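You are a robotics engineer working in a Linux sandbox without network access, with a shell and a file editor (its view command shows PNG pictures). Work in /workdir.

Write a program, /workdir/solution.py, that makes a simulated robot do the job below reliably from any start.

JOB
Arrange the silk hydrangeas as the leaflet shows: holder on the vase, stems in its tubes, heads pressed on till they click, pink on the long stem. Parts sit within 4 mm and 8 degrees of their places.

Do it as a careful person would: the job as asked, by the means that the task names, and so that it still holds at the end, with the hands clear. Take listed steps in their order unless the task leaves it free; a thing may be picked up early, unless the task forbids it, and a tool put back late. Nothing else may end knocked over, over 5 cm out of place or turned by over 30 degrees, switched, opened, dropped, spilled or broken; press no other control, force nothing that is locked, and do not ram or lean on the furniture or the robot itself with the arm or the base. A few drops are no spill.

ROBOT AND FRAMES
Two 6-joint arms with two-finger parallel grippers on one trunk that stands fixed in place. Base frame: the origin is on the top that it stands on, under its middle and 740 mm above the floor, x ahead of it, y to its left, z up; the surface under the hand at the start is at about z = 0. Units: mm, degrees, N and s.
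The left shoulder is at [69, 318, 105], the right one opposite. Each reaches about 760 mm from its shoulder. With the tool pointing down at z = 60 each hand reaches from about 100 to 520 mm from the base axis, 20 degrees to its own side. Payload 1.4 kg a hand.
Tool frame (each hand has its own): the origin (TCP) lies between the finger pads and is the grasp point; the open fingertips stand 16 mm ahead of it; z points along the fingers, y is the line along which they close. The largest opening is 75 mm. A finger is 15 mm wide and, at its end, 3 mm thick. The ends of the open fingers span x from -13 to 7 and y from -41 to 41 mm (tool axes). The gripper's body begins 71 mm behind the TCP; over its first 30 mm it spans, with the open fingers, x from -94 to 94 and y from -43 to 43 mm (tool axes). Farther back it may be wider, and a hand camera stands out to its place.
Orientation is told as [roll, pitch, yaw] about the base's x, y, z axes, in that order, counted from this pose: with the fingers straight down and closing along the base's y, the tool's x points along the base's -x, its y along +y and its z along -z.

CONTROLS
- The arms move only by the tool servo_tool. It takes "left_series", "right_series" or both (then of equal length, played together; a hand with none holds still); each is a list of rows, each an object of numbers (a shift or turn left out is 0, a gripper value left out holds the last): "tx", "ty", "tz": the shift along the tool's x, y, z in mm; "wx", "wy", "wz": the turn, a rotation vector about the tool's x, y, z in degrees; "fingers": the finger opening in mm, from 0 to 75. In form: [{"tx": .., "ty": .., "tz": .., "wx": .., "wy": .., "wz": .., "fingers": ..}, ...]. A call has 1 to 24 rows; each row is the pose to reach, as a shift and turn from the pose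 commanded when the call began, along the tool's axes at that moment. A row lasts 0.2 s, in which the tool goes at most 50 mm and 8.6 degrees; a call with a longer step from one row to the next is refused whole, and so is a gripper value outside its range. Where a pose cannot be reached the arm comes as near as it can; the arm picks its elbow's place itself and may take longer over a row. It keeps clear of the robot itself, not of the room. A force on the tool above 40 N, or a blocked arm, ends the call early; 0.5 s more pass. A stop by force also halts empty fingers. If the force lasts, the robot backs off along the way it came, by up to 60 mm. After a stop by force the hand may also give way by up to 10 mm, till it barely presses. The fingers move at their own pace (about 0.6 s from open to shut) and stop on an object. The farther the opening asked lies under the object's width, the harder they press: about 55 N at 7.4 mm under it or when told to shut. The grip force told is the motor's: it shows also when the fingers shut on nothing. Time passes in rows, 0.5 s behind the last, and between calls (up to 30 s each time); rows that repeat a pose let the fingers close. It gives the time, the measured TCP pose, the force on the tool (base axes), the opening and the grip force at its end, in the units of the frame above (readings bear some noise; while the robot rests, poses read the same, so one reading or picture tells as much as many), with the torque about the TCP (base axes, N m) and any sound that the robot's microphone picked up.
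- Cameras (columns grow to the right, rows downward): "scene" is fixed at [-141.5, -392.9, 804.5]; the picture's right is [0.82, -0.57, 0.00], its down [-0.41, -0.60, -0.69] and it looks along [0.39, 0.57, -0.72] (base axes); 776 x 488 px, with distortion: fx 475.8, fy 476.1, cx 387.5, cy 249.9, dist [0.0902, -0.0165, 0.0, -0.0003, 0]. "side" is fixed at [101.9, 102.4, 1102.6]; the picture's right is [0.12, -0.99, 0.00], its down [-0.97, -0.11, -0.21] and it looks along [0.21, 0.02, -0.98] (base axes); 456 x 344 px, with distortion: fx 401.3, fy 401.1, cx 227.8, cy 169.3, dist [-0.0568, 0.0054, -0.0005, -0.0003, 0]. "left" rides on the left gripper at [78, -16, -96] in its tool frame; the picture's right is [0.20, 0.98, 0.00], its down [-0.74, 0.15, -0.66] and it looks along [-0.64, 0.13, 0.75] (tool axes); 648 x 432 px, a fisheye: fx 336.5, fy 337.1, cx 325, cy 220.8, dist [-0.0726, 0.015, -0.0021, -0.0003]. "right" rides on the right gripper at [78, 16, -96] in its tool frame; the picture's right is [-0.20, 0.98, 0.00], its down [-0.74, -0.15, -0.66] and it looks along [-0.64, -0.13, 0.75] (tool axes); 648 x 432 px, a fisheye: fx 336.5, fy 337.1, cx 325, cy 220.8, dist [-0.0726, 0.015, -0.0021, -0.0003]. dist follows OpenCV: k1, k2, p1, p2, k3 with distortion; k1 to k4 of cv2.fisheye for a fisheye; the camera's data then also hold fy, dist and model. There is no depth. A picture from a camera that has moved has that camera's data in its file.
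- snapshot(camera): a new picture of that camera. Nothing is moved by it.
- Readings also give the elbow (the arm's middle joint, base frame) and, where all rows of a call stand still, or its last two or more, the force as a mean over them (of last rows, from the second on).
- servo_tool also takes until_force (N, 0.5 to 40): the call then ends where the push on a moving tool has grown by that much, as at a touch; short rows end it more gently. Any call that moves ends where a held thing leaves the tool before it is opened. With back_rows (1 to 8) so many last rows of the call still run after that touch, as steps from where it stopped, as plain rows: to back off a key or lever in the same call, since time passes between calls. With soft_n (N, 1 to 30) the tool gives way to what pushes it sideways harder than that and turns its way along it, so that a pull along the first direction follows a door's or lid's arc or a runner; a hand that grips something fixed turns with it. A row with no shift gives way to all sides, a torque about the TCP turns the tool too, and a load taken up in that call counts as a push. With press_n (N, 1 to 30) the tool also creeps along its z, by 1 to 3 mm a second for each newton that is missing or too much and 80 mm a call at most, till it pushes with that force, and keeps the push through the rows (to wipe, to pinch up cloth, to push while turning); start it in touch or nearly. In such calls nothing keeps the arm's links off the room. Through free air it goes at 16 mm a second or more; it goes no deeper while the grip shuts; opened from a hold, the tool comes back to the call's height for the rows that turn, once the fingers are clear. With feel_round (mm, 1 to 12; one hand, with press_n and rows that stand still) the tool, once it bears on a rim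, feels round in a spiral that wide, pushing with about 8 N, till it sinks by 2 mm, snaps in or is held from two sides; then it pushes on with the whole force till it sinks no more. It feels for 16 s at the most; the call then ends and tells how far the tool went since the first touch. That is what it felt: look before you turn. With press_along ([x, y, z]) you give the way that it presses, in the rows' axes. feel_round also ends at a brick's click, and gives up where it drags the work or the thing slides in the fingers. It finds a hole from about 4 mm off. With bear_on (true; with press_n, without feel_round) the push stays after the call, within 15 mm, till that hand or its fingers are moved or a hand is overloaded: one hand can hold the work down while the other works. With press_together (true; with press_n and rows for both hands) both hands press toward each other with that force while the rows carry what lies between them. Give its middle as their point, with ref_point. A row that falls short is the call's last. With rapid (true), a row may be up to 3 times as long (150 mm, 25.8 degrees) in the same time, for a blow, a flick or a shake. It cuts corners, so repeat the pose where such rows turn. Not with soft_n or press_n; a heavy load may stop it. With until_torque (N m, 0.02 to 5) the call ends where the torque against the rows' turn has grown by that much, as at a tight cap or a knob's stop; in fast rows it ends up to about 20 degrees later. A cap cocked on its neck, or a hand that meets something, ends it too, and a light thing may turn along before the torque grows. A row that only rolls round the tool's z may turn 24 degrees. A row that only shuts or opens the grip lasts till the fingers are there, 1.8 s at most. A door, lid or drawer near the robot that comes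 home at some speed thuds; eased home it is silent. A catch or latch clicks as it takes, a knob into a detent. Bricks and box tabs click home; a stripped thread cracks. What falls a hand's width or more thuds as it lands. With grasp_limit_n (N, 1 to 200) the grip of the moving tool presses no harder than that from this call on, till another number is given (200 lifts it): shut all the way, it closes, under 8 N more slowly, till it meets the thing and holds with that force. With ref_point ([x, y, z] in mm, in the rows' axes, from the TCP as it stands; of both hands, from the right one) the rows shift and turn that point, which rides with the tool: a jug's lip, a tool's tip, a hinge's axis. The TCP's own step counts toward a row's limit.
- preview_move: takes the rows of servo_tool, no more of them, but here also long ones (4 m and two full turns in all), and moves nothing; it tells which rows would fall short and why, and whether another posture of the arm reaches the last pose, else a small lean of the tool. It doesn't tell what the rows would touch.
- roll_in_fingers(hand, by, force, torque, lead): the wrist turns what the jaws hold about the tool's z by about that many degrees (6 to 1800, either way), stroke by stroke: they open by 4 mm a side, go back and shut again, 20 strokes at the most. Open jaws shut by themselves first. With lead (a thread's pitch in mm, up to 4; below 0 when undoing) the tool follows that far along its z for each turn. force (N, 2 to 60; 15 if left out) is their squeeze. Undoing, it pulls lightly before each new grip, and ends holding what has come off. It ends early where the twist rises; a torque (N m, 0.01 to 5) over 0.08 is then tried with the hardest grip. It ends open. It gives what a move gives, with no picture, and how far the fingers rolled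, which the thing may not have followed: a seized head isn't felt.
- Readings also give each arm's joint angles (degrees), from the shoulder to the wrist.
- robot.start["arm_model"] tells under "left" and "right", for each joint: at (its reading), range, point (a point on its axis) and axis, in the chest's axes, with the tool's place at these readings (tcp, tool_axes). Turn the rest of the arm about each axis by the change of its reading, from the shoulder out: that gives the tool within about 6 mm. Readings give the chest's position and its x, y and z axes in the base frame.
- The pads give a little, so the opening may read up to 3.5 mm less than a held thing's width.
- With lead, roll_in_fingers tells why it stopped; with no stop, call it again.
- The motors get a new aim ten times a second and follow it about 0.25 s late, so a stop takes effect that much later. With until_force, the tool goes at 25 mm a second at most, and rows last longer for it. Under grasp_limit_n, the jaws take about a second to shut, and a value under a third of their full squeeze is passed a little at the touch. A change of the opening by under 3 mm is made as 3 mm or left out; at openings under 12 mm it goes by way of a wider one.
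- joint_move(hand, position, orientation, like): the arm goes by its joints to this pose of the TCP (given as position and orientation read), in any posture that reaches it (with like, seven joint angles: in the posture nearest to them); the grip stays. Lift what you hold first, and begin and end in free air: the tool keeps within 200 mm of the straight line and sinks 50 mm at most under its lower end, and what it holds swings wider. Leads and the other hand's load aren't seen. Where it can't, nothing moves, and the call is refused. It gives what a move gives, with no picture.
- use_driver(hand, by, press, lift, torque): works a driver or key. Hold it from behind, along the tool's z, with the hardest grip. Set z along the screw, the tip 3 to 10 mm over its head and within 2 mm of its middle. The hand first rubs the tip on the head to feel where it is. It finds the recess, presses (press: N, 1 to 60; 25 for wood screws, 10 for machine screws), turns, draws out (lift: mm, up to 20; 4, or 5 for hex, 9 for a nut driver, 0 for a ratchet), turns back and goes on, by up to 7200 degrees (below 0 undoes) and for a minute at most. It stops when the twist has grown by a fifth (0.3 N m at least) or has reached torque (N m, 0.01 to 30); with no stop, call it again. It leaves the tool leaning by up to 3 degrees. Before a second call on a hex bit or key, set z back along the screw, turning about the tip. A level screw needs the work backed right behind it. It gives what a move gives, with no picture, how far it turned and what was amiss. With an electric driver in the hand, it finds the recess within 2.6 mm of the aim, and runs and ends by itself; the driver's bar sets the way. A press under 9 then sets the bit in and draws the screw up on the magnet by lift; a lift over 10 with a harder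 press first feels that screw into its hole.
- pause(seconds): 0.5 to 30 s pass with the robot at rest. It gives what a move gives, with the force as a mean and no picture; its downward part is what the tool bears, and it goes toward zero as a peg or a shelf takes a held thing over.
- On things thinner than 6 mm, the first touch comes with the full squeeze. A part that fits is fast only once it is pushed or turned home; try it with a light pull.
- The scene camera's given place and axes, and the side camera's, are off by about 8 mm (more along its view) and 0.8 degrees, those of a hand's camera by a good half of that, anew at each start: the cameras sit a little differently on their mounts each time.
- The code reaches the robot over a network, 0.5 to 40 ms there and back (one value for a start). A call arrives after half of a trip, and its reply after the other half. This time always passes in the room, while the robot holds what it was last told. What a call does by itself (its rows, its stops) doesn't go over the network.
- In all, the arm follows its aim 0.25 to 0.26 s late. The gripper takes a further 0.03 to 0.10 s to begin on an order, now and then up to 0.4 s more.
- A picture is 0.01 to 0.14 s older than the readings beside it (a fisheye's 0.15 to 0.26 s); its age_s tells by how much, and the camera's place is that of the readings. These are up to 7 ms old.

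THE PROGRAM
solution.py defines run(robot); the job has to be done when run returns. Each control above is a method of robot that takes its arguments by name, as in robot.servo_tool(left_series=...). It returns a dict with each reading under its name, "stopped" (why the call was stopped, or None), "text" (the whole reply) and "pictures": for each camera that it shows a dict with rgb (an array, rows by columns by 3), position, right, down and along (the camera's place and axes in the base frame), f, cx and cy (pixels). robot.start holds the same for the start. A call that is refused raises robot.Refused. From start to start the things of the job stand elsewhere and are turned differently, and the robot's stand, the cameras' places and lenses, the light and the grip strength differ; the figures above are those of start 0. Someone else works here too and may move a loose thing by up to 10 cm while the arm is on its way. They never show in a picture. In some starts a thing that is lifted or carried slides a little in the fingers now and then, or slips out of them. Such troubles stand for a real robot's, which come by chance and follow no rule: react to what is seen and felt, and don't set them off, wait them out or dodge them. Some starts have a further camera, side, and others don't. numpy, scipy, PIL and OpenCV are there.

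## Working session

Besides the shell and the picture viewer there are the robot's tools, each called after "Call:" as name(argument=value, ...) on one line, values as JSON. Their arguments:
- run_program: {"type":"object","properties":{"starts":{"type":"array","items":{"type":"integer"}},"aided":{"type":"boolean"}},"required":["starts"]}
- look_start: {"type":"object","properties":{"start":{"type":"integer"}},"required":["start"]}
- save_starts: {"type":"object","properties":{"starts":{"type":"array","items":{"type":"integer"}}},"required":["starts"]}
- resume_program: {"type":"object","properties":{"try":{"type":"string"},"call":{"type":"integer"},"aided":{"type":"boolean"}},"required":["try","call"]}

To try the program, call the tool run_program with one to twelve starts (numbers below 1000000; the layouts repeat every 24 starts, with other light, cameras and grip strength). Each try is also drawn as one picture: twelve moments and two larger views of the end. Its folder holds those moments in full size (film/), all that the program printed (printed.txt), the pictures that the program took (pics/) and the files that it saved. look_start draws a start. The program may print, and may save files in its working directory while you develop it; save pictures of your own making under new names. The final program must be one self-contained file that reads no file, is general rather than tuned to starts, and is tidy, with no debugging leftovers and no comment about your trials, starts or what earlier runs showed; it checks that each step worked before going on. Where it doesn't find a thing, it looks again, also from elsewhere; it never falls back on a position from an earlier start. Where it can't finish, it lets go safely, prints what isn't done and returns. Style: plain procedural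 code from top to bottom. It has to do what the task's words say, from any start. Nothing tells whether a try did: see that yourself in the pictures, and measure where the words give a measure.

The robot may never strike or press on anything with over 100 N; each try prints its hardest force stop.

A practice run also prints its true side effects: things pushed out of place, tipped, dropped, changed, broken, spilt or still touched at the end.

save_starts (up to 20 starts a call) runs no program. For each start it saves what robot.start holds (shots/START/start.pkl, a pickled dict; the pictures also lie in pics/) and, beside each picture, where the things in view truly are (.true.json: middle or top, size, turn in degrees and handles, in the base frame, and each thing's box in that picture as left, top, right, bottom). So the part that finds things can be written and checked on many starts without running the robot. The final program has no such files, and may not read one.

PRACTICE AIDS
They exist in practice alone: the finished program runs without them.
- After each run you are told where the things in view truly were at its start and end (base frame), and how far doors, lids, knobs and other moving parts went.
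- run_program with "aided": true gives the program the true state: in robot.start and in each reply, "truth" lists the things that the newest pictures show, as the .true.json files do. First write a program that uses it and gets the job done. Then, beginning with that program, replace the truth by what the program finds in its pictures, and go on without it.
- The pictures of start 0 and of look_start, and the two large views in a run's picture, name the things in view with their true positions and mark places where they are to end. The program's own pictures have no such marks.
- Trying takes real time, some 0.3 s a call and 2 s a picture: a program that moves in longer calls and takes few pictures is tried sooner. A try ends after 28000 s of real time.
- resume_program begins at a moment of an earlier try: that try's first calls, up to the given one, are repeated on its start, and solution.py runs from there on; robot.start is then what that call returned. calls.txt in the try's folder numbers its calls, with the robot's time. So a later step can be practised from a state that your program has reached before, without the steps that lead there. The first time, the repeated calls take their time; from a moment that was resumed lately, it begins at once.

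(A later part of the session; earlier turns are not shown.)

```bash
cd /workdir && cat src/46_find.py
```

```text
# ---------------------------------------------------------------- finding a part by its colour

MAP = np.stack(np.meshgrid(np.arange(0, 740, 2.0), np.arange(-760, 800, 2.0), [0.0]), -1)[:, :, 0]


def colour_depths(view):
    """For each colour, how many pixels deep each pixel lies in a patch of it; below 0 outside."""
    if not hasattr(view, "depths"):
        view.smooth = cv2.GaussianBlur(view.rgb.astype(np.float32), (0, 0), 0.7)
        red, green, blue = np.moveaxis(np.log(view.smooth + 6), -1, 0)
        red, blue = red - green, blue - green
        tint, warmth = 0.84 * red + 0.54 * blue, 0.54 * red - 0.84 * blue  # wood and greys have no tint
        tint -= np.median(tint[view.clear & (abs(tint) < 0.12)])
        grain = cv2.GaussianBlur(abs(green - cv2.GaussianBlur(green, (0, 0), 2.5)), (0, 0), 3)
        masks = [(tint < -0.11) & (red < 0.14 - 0.6 * tint), (tint < -0.085) & (red > 0.08), tint > 0.14,
                 (abs(tint) < 0.11) & (warmth < 0.27) & (green > 3.9) & (grain > 0.018),
                 (abs(tint) < 0.12) & (warmth > 0.19)]
        depths = []
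        for mask, largest_hole in zip(masks, (100, 1000, 2000, 1500, 250)):
            holes = ndimage.label(~mask)[0]
            mask = (mask | (np.bincount(holes.ravel()) < largest_hole)[holes]).astype(np.uint8)
            inside, outside = (cv2.distanceTransform(m, cv2.DIST_L2, 5) for m in (mask, 1 - mask))
            depths.append(np.clip(inside - outside + 0.5 - mask, -200, 200).astype(np.float16))
        view.depths = np.stack(depths, -1)
    return view.depths


def in_the_way(part, view):
    """Balls for the other arm and the other parts at the time of a picture."""
    state = view.states[other(view.arm).name]
    return np.vstack([arm_balls(other(view.arm), state.joints, state.width), MAST_BALLS]
                     + [balls_of(p, view) for p in known_parts() if p is not part])


def evidence(part, views):
    """For each picture: the camera as seen from what carries the part, and the colours' depths.

    They are NaN where something else may hide the part or account for the colour.
    """
    found = []
    for view in views:
        taken, balls = (~view.clear).astype(np.uint8), in_the_way(part, view)
        ways = balls[:, :3] - view.camera[:3, 3]
        balls, ways = balls[angle(ways, view.camera[:3, 2]) < 70], ways[angle(ways, view.camera[:3, 2]) < 70]
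        for pixel, size in zip(project(view, balls[:, :3]), view.focal[0] * balls[:, 3] / norm(ways, axis=1)):
            cv2.circle(taken, pixel.round().astype(int).tolist(), int(size + 1), 1, -1)
        depths = colour_depths(view).copy()
        depths[taken > 0] = np.nan
        found.append(Record(camera=inv(carrier_of(part, view)) @ view.camera, lens=view.lens,
                            focal=view.focal, centre=view.centre, depths=depths))
    return found


def agreement(kind, balls, colours, pictures, slack):
    """How well sets of balls lie within their colours: near 1 if all do, below 0 if many do not."""
    total, seen = 0, 0
    for picture in pictures:
        scale = norm(balls[..., :3] - picture.camera[:3, 3], axis=-1) / picture.focal[0]
        depths = pick(picture.depths, project(picture, balls[..., :3]))
        depth = depths[..., np.arange(len(colours)), colours] * scale
        miss = np.maximum(balls[..., 3] - depth, depth - kind.bulk).clip(0) / (slack + scale)
        covered = (colours != kind.colour) & (depths[..., kind.colour] > 0)
        weight = (np.isfinite(depth) & ~covered) / (0.4 + scale) ** 2
        total, seen = total + np.nan_to_num(2 / (1 + miss ** 2) - 1) * weight, seen + weight
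    scores = total / (seen + 0.5)
    return np.minimum(scores, 4 * scores).mean(-1)


def best_pose(kind, poses, pictures, reach):
    """Breeds poses for a kind, in steps that shrink from reach. Returns the best and its score."""
    core = shift(*kind.core[:3])
    freedom = np.array([1, 1, 0.05, 0, 0, 0] if kind is VASE else [1, 1, 1, 2, 2, 3])
    for size in np.geomspace(reach, 0.3, 16):
        scores = agreement(kind, carry_balls(poses, kind.balls), kind.colours, pictures, 0.7 + size)
        order = np.argsort(-scores)[:16]
        best, score = poses[order[0]], scores[order[0]]
        steps = dice.standard_t(3, (12, len(order), 6)) * (dice.random((12, len(order), 6)) < 0.5)
        steps *= freedom * size * np.linspace(0, 1, 12)[:, None, None]
        poses = (poses[order] @ core @ from_step(steps) @ inv(core)).reshape(-1, 4, 4)
    return best, score


def on_table(points, inset=0):
    inside = pick(world.table, (points[..., :2] - MAP[0, 0, :2]) / 2) > inset
    return inside & (leaflet_gaps(np.insert(points, 3, inset, -1)) > 8)


def search(part, views, place=None):
    """Looks for a loose part near a place, or else all over the table. Sets its pose and returns the score."""
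    kind, points = part.kind, []
    pictures, core = evidence(part, views), shift(*kind.core[:3])
    for picture in pictures:
        pixels = np.argwhere(picture.depths[..., kind.colour] > 0.4 * kind.core[3])[:, ::-1]
        ways = rays(picture, dice.permutation(pixels)[:3000]) @ picture.camera[:3, :3].T
        ways = ways[ways[:, 2] < -0.1]
        drops = dice.uniform(0, 80, len(ways)) - picture.camera[2, 3]
        points.append(picture.camera[:3, 3] + ways * (drops / ways[:, 2])[:, None])
    points = np.insert(np.vstack(points), 3, kind.core[3], 1)
    taken = np.array([(*core_of(p), 15 - kind.core[3]) for p in known_parts() if p is not part]).reshape(-1, 4)
    points = points[on_table(points[:, :3], kind.core[3]) & (gaps(points, taken) > 0)]
    if place is not None:
        points = points[norm(points[:, :3] - place, axis=1) < 170]
    shown = np.array([np.isfinite(pick(p.depths, project(p, points[:, :3]))[:, 0]) for p in pictures])
    trust = np.minimum(shown.sum(0) / min(len(views), 5), 1)
    votes = agreement(kind, points[:, None], kind.colours[:1], pictures, 3.0) * trust
    order, best = np.argsort(-votes)[:np.sum(votes > 0.15)], -9
    for _ in range(7):
        if len(order) == 0 or best > 0.7:
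            break
        first, near = order[0], norm(points[order] - points[order[0]], axis=1) < 60
        nearest = sorted((p for p, shows in zip(pictures, shown[:, first]) if shows),
                         key=lambda p: norm(p.camera[:3, 3] - points[first, :3]))[:8]
        centres, order = dice.choice(points[order[near][:100], :3], 900), order[~near]
        anchors = inv(core @ shift(z=(kind.colour == GREEN) * dice.uniform(-40, 70, 900)))  # anywhere along a stem
        resting = lifted(spin("z", dice.uniform(0, 360, 900)) @ spin("y", kind.lean), centres) @ anchors
        if kind is VASE:
            resting[:, 2, 3] = VASE_HEIGHT
        found = [best_pose(kind, resting, nearest, 10)]
        if kind is not VASE and found[0][1] < 0.7:
            anyhow = frame(centres, dice.normal(size=(900, 3)), dice.normal(size=(900, 3))) @ anchors
            pose, score = best_pose(kind, anyhow, nearest, 12)
            turned = best_pose(kind, (pose @ core @ spin("x", 180) @ inv(core))[None], nearest, 5)
            found += [(pose, score - 0.03), (turned[0], turned[1] - 0.03)]
        for pose, score in found:
            centre = carry_balls(pose, kind.core[None])
            if score * trust[first] > best and gaps(centre, taken) > 0 and on_table(centre[:, :3], kind.core[3]):
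                part.pose, best = pose, score * trust[first]
    if best > 0 and is_head(kind) and core_of(part)[2] > 48:  # only on its peg is a head so high
        part.pose = shift(*core_of(part)) @ inv(core)
    return best


def level(vase, views):
    """Raises both arms' feet so that the table, on which the vase stands, lies at z = 0."""
    for arm in world.arms:
        arm.home = lifted(arm.home, (VASE_HEIGHT - vase.pose[2, 3]) * UP)
    for view in views:
        develop(view)
    vase.pose[2, 3] = VASE_HEIGHT


def find_leaflet(spots):
    """The leaflet is the sloping plane ahead that holds the most landmarks."""
    spots = spots[(spots[:, 0] > 400) & (spots[:, 0] < 760) & (spots[:, 2] > 15) & (spots[:, 2] < 290)]
    trios = dice.choice(spots, (3000, 3))
    normals = unit(np.cross(trios[:, 1] - trios[:, 0], trios[:, 2] - trios[:, 0]))
    normals *= np.sign(normals[:, 2:])
    inliers = abs(normals @ spots.T - dot(normals, trios[:, 0])[:, None]) < 3
    best = np.argmax(inliers.sum(1) * (angle(normals, heading(180, 34)) < 22))
    face = frame(spots[inliers[best]].mean(0), normals[best], np.cross(UP, normals[best]))
    low, high = np.percentile(carry(inv(face), spots[inliers[best]])[:, 0], [1, 99])
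    world.leaflet = Record(pose=face @ shift((low + high) / 2), half_width=420 - (high - low) / 2, top=272)


def map_table(views):
    """Notes how far each cell lies inside the table's edge, and where the stems' empty sockets stand.

    The sockets are wood on wood, but the holes in their tops show as dark dots.
    """
    lines = [np.ones((1, 15)), np.ones((15, 1)), np.eye(11), np.eye(11)[::-1]]
    tops, covered, darkness, seen = np.array([MAP + z * UP for z in (30, 34, 38)]), 0, 0, 0
    for view in views:
        depths, ways = colour_depths(view), view.camera[:3, 3] - MAP
        pixels, warm = project(view, MAP), np.delete(depths, WHITE, 2).max(2) > 0
        covered += (pick(warm, pixels) - 0.5) * pick(view.clear, pixels) * unit(ways)[..., 2] ** 2
        light = np.log(view.smooth[..., 0] + 6)
        dots = np.min([cv2.morphologyEx(light, cv2.MORPH_BLACKHAT, line.astype(np.uint8)) for line in lines], 0)
        dots *= cv2.blur(np.float32(depths[..., WOOD] > 0), (15, 15)) > 0.6
        pixels = project(view, tops)
        good = pick(view.clear, pixels) & (norm(ways, axis=-1) < 480) & (unit(ways)[..., 2] > 0.45)
        darkness, seen = darkness + good * pick(cv2.dilate(dots.clip(0, 0.6), np.ones((5, 5))), pixels), seen + good
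    patches = ndimage.label(ndimage.binary_opening(covered > 0, iterations=12))[0]
    table = ndimage.binary_fill_holes(patches == 1 + np.bincount(patches.ravel())[1:].argmax())
    world.table = 2 * ndimage.distance_transform_edt(table)
    votes = ndimage.gaussian_filter(darkness / (seen + 1.5), (0, 1, 1)).max(0) * on_table(MAP)
    for _ in range(3):
        x, y, _ = place = MAP.reshape(-1, 3)[votes.argmax()]
        world.sockets = np.vstack([world.sockets, (x, y, 14, 11), (x, y, 25, 11)])
        votes[norm(MAP - place, axis=-1) < 40] = 0


# ---------------------------------------------------------------- measuring parts by their outlines

def outline(kind, eye):
    """Points on a kind's visible edges, and the edges' directions, all in its own axes."""
    points, along = [], []
    for piece in kind.rods:
        x, y, height = carry(inv(piece.pose), eye[None])[0]
        z, end, turn = piece.marks.T
        grazing = np.arccos(min(piece.radius / np.hypot(x, y), 1))
        shown = (end == 0) | (np.cos(turn) > np.cos(grazing)) | (end * (height - z) > 0)
        if piece.hollow:
            shown = end * (height - z) > 0.15 * np.hypot(x, y)
        outward = heading(np.degrees(np.arctan2(y, x) + np.where(end == 0, turn * grazing, turn)))
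        points.append(carry(piece.pose, piece.radius * outward + z[:, None] * UP)[shown])
        along.append(np.where(end[:, None] == 0, UP, np.cross(UP, outward))[shown] @ piece.pose[:3, :3].T)
    for z, radius in kind.domes:
        facing = frame(z * UP, eye - z * UP, radius * UP)
        points.append(carry(facing, abs(radius) * heading([-45, -15, 15, 45])))
        along.append(heading([45, 75, 105, 135]) @ facing[:3, :3].T)
    return np.vstack(points), np.vstack(along)


def hidden(points, eye, rods, balls):
    """Whether a rod (with its pose) or a ball stands between each point and the eye."""
    ways, length = unit(eye - points), norm(eye - points, axis=1)
    offsets, size = balls[:, None, :3] - points, balls[:, 3:]
    ahead = dot(offsets, ways)
    covered = ((ahead > size) & (ahead < length - size) & (dot(offsets, offsets) - ahead ** 2 < size ** 2)).any(0)
    for piece, pose in rods:
        start, way = carry(inv(pose), points), ways @ pose[:3, :3] + 1e-9
        a, b = dot(way[:, :2], way[:, :2]), dot(start[:, :2], way[:, :2])
        root = np.sqrt(np.maximum(b ** 2 - a * (dot(start[:, :2], start[:, :2]) - (piece.radius - 0.3) ** 2), 0))
        ends = (np.array([[piece.low + 0.3], [piece.high - 0.3]]) - start[:, 2]) / way[:, 2]
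        covered |= np.minimum((root - b) / a, ends.max(0)) > np.maximum((-root - b) / a, ends.min(0)).clip(0)
    return covered


def find_edges(part, view, offset, span):
    """For the part's visible outline: how far off, up to span pixels, the picture's edges lie, and the slopes
    of that distance by the part's pose and by the picture's offset. NaN where there is no edge."""
    pose, eye = pose_of(part, view), view.camera[:3, 3]
    points, along = outline(part.kind, carry(inv(pose), eye[None])[0])
    pixels = project(view, carry(pose, points))
    rods = [(piece, pose_of(p, view) @ piece.pose) for p in known_parts() for piece in p.kind.rods
            if not piece.hollow and (p.kind is not VASE or p is not part)]
    balls = np.vstack([in_the_way(part, view), carry_balls(pose, part.kind.balls)])
    shown = pick(view.clear, pixels) & ~hidden(carry(pose, points), eye, rods, balls - [0, 0, 0, 1])
    points, along, pixels = points[shown], along[shown], pixels[shown]
    if not shown.any():
        return np.zeros(0), np.zeros((0, 8))
    slopes = (project(view, carry(pose, points + 0.01 * np.eye(3)[:, None])) - pixels) / 0.01
    tangent = unit(np.einsum("inj,ni->nj", slopes, along))
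    normal = tangent[:, ::-1] * [1, -1]
    steps = np.arange(-span - 1, span + 1.01, 0.25)
    line = (pixels + offset)[:, None] + steps[:, None] * normal[:, None]
    profile = sum(cv2.remap(view.smooth, (line + k * tangent[:, None]).astype(np.float32), None, cv2.INTER_LINEAR)
                  for k in (-1, 0, 1)) / 3
    contrast = norm(profile[:, 6:] - profile[:, :-6], axis=2)
    before, middle, after = contrast[:, :-2], contrast[:, 1:-1], contrast[:, 2:]
    where = steps[4:-4] + 0.125 * (after - before) / np.maximum(2 * middle - before - after, 1e-6)
    appeal = np.sqrt(middle) * np.exp(-0.5 * (steps[4:-4] / span) ** 2)
    appeal *= (middle >= np.maximum(before, after)) & (middle > 5)
    misses = np.where(appeal.any(1), where[np.arange(len(where)), appeal.argmax(1)], np.nan)
    gradient = np.einsum("inj,nj->ni", slopes, normal)
    return misses, np.c_[gradient, np.radians(np.cross(points - part.kind.core[:3], gradient)), normal]


def measure(parts, views, spread=2.0):
    """Fits the parts' poses to the edges in the pictures; each may move by about the spread, and each
    picture may be off a little for all of them alike. Notes on each part what share of its outline fits."""
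    count = 6 * len(parts)
    spreads = [np.repeat([spread, 1e-3 if part.kind is VASE else 1.5 * spread], 3) for part in parts]
    stiffness = np.concatenate(spreads + [np.full(2 * len(views), 0.8)]) ** -2.0
    moved = np.zeros(len(stiffness))
    for view in views:
        colour_depths(view)
    for span in (8, 5, 3.5, 2.5, 2, 1.5):
        misses, rows, owners = [], [], []
        for i, part in enumerate(parts):
            for k, view in enumerate(views):
                slots = np.r_[6 * i:6 * i + 6, count + 2 * k, count + 2 * k + 1]
                miss, slopes = find_edges(part, view, moved[slots[6:]], span)
                misses, owners = misses + [miss], owners + [i] * len(miss)
                rows.append(slopes @ np.eye(len(moved))[slots])
        misses, rows, step = np.nan_to_num(np.concatenate(misses), nan=99), np.vstack(rows), 0 * moved
        for _ in range(6):
            weights = (1 + ((misses - rows @ step) / (0.5 * span)) ** 2) ** -2 / (0.35 * span) ** 2
            normal = (rows.T * weights) @ rows + np.diag(stiffness)
            step = np.linalg.solve(normal, rows.T @ (weights * misses) - stiffness * moved)
        moved += step
        for i, part in enumerate(parts):
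            core = shift(*part.kind.core[:3])
            part.pose = part.pose @ core @ from_step(step[6 * i:6 * i + 6]) @ inv(core)
    fitting = abs(misses - rows @ step) < 0.8
    for i, part in enumerate(parts):
        part.fit = fitting[np.equal(owners, i)].sum() / (owners.count(i) + 5)


def coverage(part, pictures):
    """The share of a part's visible balls that lie on their colour."""
    balls, colours = carry_balls(part.pose, part.kind.balls), part.kind.colours
    depths = np.array([pick(p.depths, project(p, balls[:, :3]))[np.arange(len(balls)), colours] for p in pictures])
    return np.sum(depths > -2) / (np.isfinite(depths).sum() + 2)


def confirm(part, views, reach=5.0):
    """Whether the pictures show the part about where it is thought to be; if so, it is measured.

    Its outline is fitted both from there and from where its colours lie, and the better fit counts.
    """
    kind, before, pictures, options = part.kind, part.pose, evidence(part, views), []
    for part.pose in [before, best_pose(kind, before[None], pictures, reach)[0]]:
        measure([part], views)
        turns = np.arange(-15, 16) * (kind.colour == GREEN)  # only the leaves tell a stem's turn
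        scores = agreement(kind, carry_balls(part.pose @ spin("z", turns), kind.balls), kind.colours, pictures, 2.0)
        turn = np.average(turns, weights=np.exp(150 * (scores - scores.max())))
        options.append((part.fit + 0.3 * scores.max(), part.fit, part.pose @ spin("z", turn)))
    _, part.fit, part.pose = max(options, key=lambda option: option[0])
    found = coverage(part, pictures) > 0.6 and (part.fit > 0.42 or is_head(kind))
    part.pose, part.views = part.pose if found else before, views
    return found


def showing(point, views, count=10):
    """The nearest pictures that have a point in view."""
    views = [view for view in views if pick(view.clear, project(view, point))]
    return sorted(views, key=lambda view: norm(view.camera[:3, 3] - point))[:count]
```

```bash
cd /workdir && cat src/50_path.py src/60_survey.py src/65_look.py
```

```text
# ---------------------------------------------------------------- free ways

FLOOR = 10.0  # just over the boards that the parts come on


def surroundings(arm, skip=(), partner=True):
    """Balls for all that the arm has to keep off, but for the table and the leaflet."""
    balls = [MAST_BALLS, world.sockets]
    balls += [balls_of(part) for part in known_parts()
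              if part is not arm.held and not any(part is s for s in skip)]
    if partner:
        balls += [arm_balls(other(arm), true_joints(other(arm)), other(arm).width), other(arm).claim]
    return np.vstack(balls)


def floor():
    """The height that the hands keep above; it is greater while a part's place is unknown."""
    return FLOOR if len(known_parts()) == 8 else 112.0


def leaflet_gaps(balls):
    """The leaflet counts as a wedge behind its sloping face."""
    across, _, off = np.moveaxis(carry(inv(world.leaflet.pose), balls[..., :3]), -1, 0)
    outside = np.stack([off, abs(across) - world.leaflet.half_width, balls[..., 2] - world.leaflet.top], -1)
    return norm(np.maximum(outside, 0), axis=-1) + np.minimum(outside.max(-1), 0) - balls[..., 3]


def clearance(arm, q, width, around, lowest, load=None):
    """The least free distance at each posture. Fingertips may come 10 mm nearer to the floor."""
    balls = arm_balls(arm, q, width)
    moving, trunk = balls[..., :-TRUNK_COUNT, :], balls[..., -TRUNK_COUNT:, :]
    hand = moving[..., :-len(WRIST_BALLS) - len(FORE_BALLS), :]
    if load is not None:
        held = carry_balls(tool_at(arm, q), load)
        moving, hand = np.concatenate([moving, held], -2), np.concatenate([hand, held], -2)
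    height = moving[..., 2] - moving[..., 3] - lowest
    height[..., :10] += 10
    free = np.minimum.reduce([height, leaflet_gaps(moving), gaps(moving, around)]).min(-1)
    return np.minimum.reduce([free, gaps(hand, trunk).min(-1) - 8, gaps(trunk, around).min(-1) + 30])


def load_of(arm):
    return None if arm.held is None else carry_balls(arm.held.pose, arm.held.kind.balls)


def find_way(arm, goal, margin=22.0):
    """Corners of a high, free way in joint space; near its ends it may keep as little room as they have."""
    start, around, load = true_joints(arm), surroundings(arm), load_of(arm)
    weights = np.array([7, 7, 6, 4, 3.5, 2.5])
    ends = clearance(arm, np.array([start, goal]), arm.width, around, floor(), load) - 2
    heights, best, found = tool_at(arm, np.array([start, goal]))[:, 2, 3] - 12, None, 0
    for attempt in range(900):
        shares = np.sort(dice.uniform(0, 1, min(attempt, 1 + attempt % 2)))[:, None]
        reach = min(0.15 + attempt / 150, 1) * np.array([20, 25, 25, 35, 25, 30])
        vias = start + shares * (goal - start) + reach * (dice.normal(size=(len(shares), 6)) - [0, .6, 0, .3, 0, 0])
        corners = np.vstack([start, np.clip(vias, LOWEST + 4, HIGHEST - 4), goal])
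        along = np.r_[0, np.cumsum(norm(np.diff(corners, axis=0) * weights, axis=1) + 1e-6)]
        if best is not None and along[-1] > best[0]:
            found += 0.1
        else:
            for spacing in (90, 12):
                marks = np.linspace(0, along[-1], int(along[-1] / spacing) + 3)
                way = np.stack([np.interp(marks, along, column) for column in corners.T], 1)
                gone = np.c_[marks, along[-1] - marks]
                if (np.any(tool_at(arm, way)[:, 2, 3] < (heights + 0.25 * gone).min(1).clip(0, 140))
                        or np.any(clearance(arm, way, arm.width, around, floor(), load)
                                  < (ends + 0.08 * gone).min(1).clip(None, margin))):
                    break
            else:
                best, found = (along[-1], corners[1:]), found + (1 if attempt else 9)
        if found >= 3:
            break


def follow(arm, way, settle=4):
    sweep(arm, way, 32.0 if arm.held is None else 24.0, settle)


def travel(arm, goal, settle=4):
    way = None if np.isnan(goal).any() else find_way(arm, goal)
    if way is None:
        raise Setback(f"the {arm.name} arm has no free way")
    follow(arm, way, settle)


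# ---------------------------------------------------------------- fine moves

JOINT_SETS = np.arange(1, 64)[:, None] >> np.arange(6) & 1


def errors_and_slopes(arm, grip, goal):
    """How far a frame that rides with the tool is off its goal, and how each joint changes that."""
    errors = to_step(inv(goal) @ tool_at(arm, true_joints(arm) + 0.01 * np.eye(7, 6, -1)) @ grip)
    return errors[0], (errors[1:] - errors[0]) / 0.01


def nudge(arm, grip, goal, weights):
    """One step against friction. As each joint lands a little off, only those that are worth it move."""
    errors, slopes = (weights * x for x in errors_and_slopes(arm, grip, goal))
    options = JOINT_SETS[:, :, None] * slopes
    moves = -np.linalg.solve(options @ options.swapaxes(1, 2) + 0.08 * np.eye(6), options @ errors[:, None])[..., 0]
    left = errors + moves @ slopes
    move = moves[np.argmin(dot(left, left) + JOINT_SETS @ (0.12 ** 2 * dot(slopes, slopes)))]
    way, start, q = np.sign(move), arm.q, true_joints(arm) + move
    slot = (way > 0).astype(int), np.arange(6)
    lag = arm.droop + np.where(way == 0, 0.7 * (arm.sent - start - arm.droop), arm.lag[slot])
    motors = np.where(way == 0, start, q - misreading(arm.calibration, q, way))
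    shares = np.linspace(0, 1, 2 + int(abs(move).max()))[:, None]
    send(arm, list(start + lag + shares * (motors - start)) + [motors + lag])
    short = abs(way) * (motors - arm.q)
    arm.lag[slot] = np.clip(arm.lag[slot] + 0.2 * short.clip(-0.3, 0.3), LAG[slot] - 0.4, LAG[slot] + 0.4)
    arm.droop = np.clip(arm.droop + 0.7 * (short - short.clip(-0.25, 0.25)), -1.5, 1.5)


def creep(arm, grip, goal, pace=10.0, within=1.2):
    """Brings a frame that rides with the tool straight to its goal, minding the way across its z the most.

    Returns how far it has stayed off.
    """
    start = tool_of(arm) @ grip
    whole, weights = to_step(inv(start) @ goal), np.array([1, 1, 0.45, 0.5, 0.5, 0.25])
    count = int(max(norm(whole[:3]), 2 * norm(whole[3:])) / pace) + 1
    for k in range(1, count + 1):
        stage = start @ from_step(whole * k / count)
        for _ in range(5):
            nudge(arm, grip, stage, weights)
            off = to_step(inv(stage) @ tool_of(arm) @ grip)
            if norm(off * weights) < (within if k == count else within + 0.2 * pace):
                break
        else:
            if norm(off[:3]) > 3:
                break
    return to_step(inv(goal) @ tool_of(arm) @ grip)


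def press(arm, grip, most=32):
    """Pushes ever harder against the z of a frame that rides with the tool, until something clicks.

    The joints give unequally, so each is led by its share of the load and what strays aside is taken back.
    """
    line, clicks = tool_of(arm) @ grip, world.clicks
    _, slopes = errors_and_slopes(arm, grip, line)
    lead = -np.degrees(slopes[:, 2]) / 1000 / STIFFNESS
    base = arm.q + np.where(lead > 0, arm.lag[1], arm.lag[0]) * np.minimum(abs(lead) * 20, 1)
    for force in np.arange(2.0, 60, 2):
        send(arm, [base + force * lead] * 2)
        off = to_step(inv(line) @ tool_of(arm) @ grip)
        base -= np.linalg.solve(slopes.T, off * [0.7, 0.7, -0.0, 0.5, 0.5, 0.5])
        if world.clicks > clicks or arm.force @ line[:3, 2] > most or norm(off[:2]) > 8:
            break
    send(arm, list(np.linspace(arm.sent, arm.q, 6)[1:]))
    return world.clicks > clicks


# ---------------------------------------------------------------- the first look round

REST, PARK = np.array([(0.0, -5, 100, 60, 0, 0), (25, -45, 120, 75, 0, 0)])
ROUND = np.array([  # postures of the left arm that cover its side of the table and work every joint
    (30, 25, 65, 65, -25, -100), (65, 0, 110, 65, 45, -105), (45, -30, 115, 80, 10, 35), (70, -5, 90, 80, 0, 80),
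    (55, 20, 65, 80, 5, 85), (35, 30, 55, 50, 15, 70), (50, -5, 120, 15, 35, 85), (-20, -5, 120, 20, 40, 100),
    (-35, -30, 95, 80, 5, 70), (-60, -20, 125, 75, -40, 75), (-60, -15, 135, 0, -30, 55), (-40, 25, 55, 80, 5, -50),
    (-20, 15, 55, 80, -20, -30), (-45, 0, 115, 20, -45, -85), (-60, -25, 100, 70, -10, -85),
    (-50, -20, 130, 30, 20, -95), REST])


def mirrored(arm, q):
    return q * [arm.side, 1, 1, 1, arm.side, arm.side]


def set_up(robot):
    """Until the table has been seen, the hands stay high and well short of where a leaflet may stand."""
    world.robot, world.arms = robot, [new_arm("left"), new_arm("right")]
    world.parts, world.sockets, world.clicks = [], np.zeros((0, 4)), 0
    world.leaflet = Record(pose=frame([435, 0, 0], heading(180, 34), [0, -1, 0]), half_width=999, top=300)
    take_readings(robot.start)


def look_round():
    for arm in world.arms:
        sweep(arm, [np.r_[arm.q[0], REST[1:]]])
        hold(arm, 1, fingers=0)
        travel(arm, REST)
    views = []
    for arm in world.arms:
        for posture in ROUND:
            travel(arm, mirrored(arm, posture))
            views.append(snapshot(arm))
        arm.sample = views[-1]
    return views


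# ---------------------------------------------------------------- taking a closer look

def park(arm):
    if abs(true_joints(arm) - mirrored(arm, PARK)).max() > 4:
        travel(arm, mirrored(arm, PARK), settle=0)


def viewpoints(arm, points, axis, eyes, nearest):
    """Postures and their costs, best first, from which a hand with shut fingers sees the points well:
    from near, across the axis, and from another side than the given eyes do."""
    count, middle = 3000, points.mean(0)
    ways = heading(dice.uniform(0, 360, count), dice.uniform(0, 75, count))
    ranges = nearest * dice.uniform(1, 1.7, count) ** 2
    cameras = (frame(middle + ways * ranges[:, None], -ways, dice.normal(size=(count, 3)))
               @ spin("x", dice.uniform(-22, 0, count)) @ spin("y", dice.uniform(-25, 25, count)))
    q = joints_for(arm, cameras @ inv(arm.mount @ from_step(arm.calibration[3])))
    pixels = project(arm.sample, carry(arm.sample.camera @ inv(cameras), points))
    good = (leeway(arm, q) > 5) & pick(cv2.erode(np.uint8(arm.sample.clear), np.ones((41, 41))), pixels).all(1)
    q, ways, ranges, cameras = q[good], ways[good], ranges[good], cameras[good]
    known = 0.1 * np.eye(3) + sum((np.eye(3) - np.outer(unit(eye - middle), unit(eye - middle)))
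                                  * (200 / norm(eye - middle)) ** 2 for eye in eyes)
    blur = inv(known + (np.eye(3) - ways[:, :, None] * ways[:, None]) * (200 / ranges[:, None, None]) ** 2)
    costs = np.sqrt(np.trace(blur, axis1=1, axis2=2)) + ranges / 200 + 2 * (ways @ axis) ** 4
    costs += abs(q - true_joints(arm)).max(1) / 250
    around = surroundings(arm)
    best = np.argsort(costs)[:300]
    costs[best] += 3 * np.mean([hidden(cameras[best, :3, 3], point, [], around) for point in points], 0)
    best = best[clearance(arm, q[best], 0, around, floor()) > 24]
    return sorted(((costs[k], arm, q[k]) for k in best), key=lambda option: option[0])


def look(arms, points, axis=np.zeros(3), views=(), nearest=140):
    """Takes a picture of the points that adds the most to the given ones, with one of the arms."""
    eyes = [view.camera[:3, 3] for view in views]
    options = [option for arm in arms for option in viewpoints(arm, points, axis, eyes, nearest)[:4]]
    for _, arm, q in sorted(options, key=lambda option: option[0]):
        if arm.width > 2:
            hold(arm, 1, fingers=0)
        way = find_way(arm, q)
        if way is not None:
            follow(arm, way)
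            return snapshot(arm)
    raise Setback("no hand gets a clear view")


def free_arms():
    return [arm for arm in world.arms if arm.held is None]


def look_at(part, count=2):
    """New pictures of a part, from different sides."""
    kind, pose, views = part.kind, pose_of(part), []
    points = carry(pose, kind.sights)
    for _ in range(count):
        views.append(look(free_arms(), points, pose[:3, 2] * (0.3 if kind is VASE else 1), views, 160))
    return views


def locate(part):
    """Looks at a loose part. If it is not where it was, looks round there, and then all over the table."""
    place = None if part.pose is None else core_of(part)
    views = [] if place is None else look_at(part)
    if views and confirm(part, views):
        return
    cells = MAP[::10, ::10].reshape(-1, 3)
    cells = dice.permutation(cells[on_table(cells, 60) & (cells[:, 0] > 150) & (cells[:, 0] < 560)])
    distances, seen = np.zeros(len(cells)) if place is None else norm(cells - place, axis=1), 0
    for attempt in range(10):
        part.pose, spot = None, cells[np.argmin(seen + distances / 250)]
        seen += norm(cells - spot, axis=1) < 140
        for _ in range(2):
            views.append(look(free_arms(), spot + ring(6, 80, 20, 0)[:, :3], views=views[-1:], nearest=250))
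        if search(part, views[-8:], place if attempt < 3 else None) > 0.25 and confirm(part, look_at(part)):
            return
    part.pose = None
    raise Setback(f"the {part.kind.name} is not to be seen")


def take_stock(survey):
    """Calibrates the arms, finds the leaflet, the table and all parts, and tells the stems apart."""
    find_leaflet(calibrate(survey))
    map_table(survey)
    for kind in (VASE, HOLDER, PINK_HEAD, WHITE_HEAD, WHITE_HEAD, SHORT_STEM, SHORT_STEM, SHORT_STEM):
        part = Record(kind=kind, pose=None, arm=None, support=None, done=False)
        world.parts.append(part)
        if search(part, survey) < 0.28:
            part.pose = None
        elif kind is VASE:
            measure([part], showing(part.pose[:3, 3], survey), 3)
            level(part, survey)
    survey.clear()
    for part in world.parts:
        if part.pose is None:
            locate(part)
    stems, lengths = world.parts[-3:], []
    for stem in stems:
        locate(stem)
        top = carry_balls(stem.pose, np.array([(0, 0, z, 3) for z in range(106, 130, 5)]))
        views = [look(free_arms(), top[:, :3], stem.pose[:3, 2], stem.views)] + stem.views
        lengths.append(agreement(LONG_STEM, top, LONG_STEM.colours[:5], evidence(stem, views), 1.5))
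    stems[np.argmax(lengths)].kind = LONG_STEM
```

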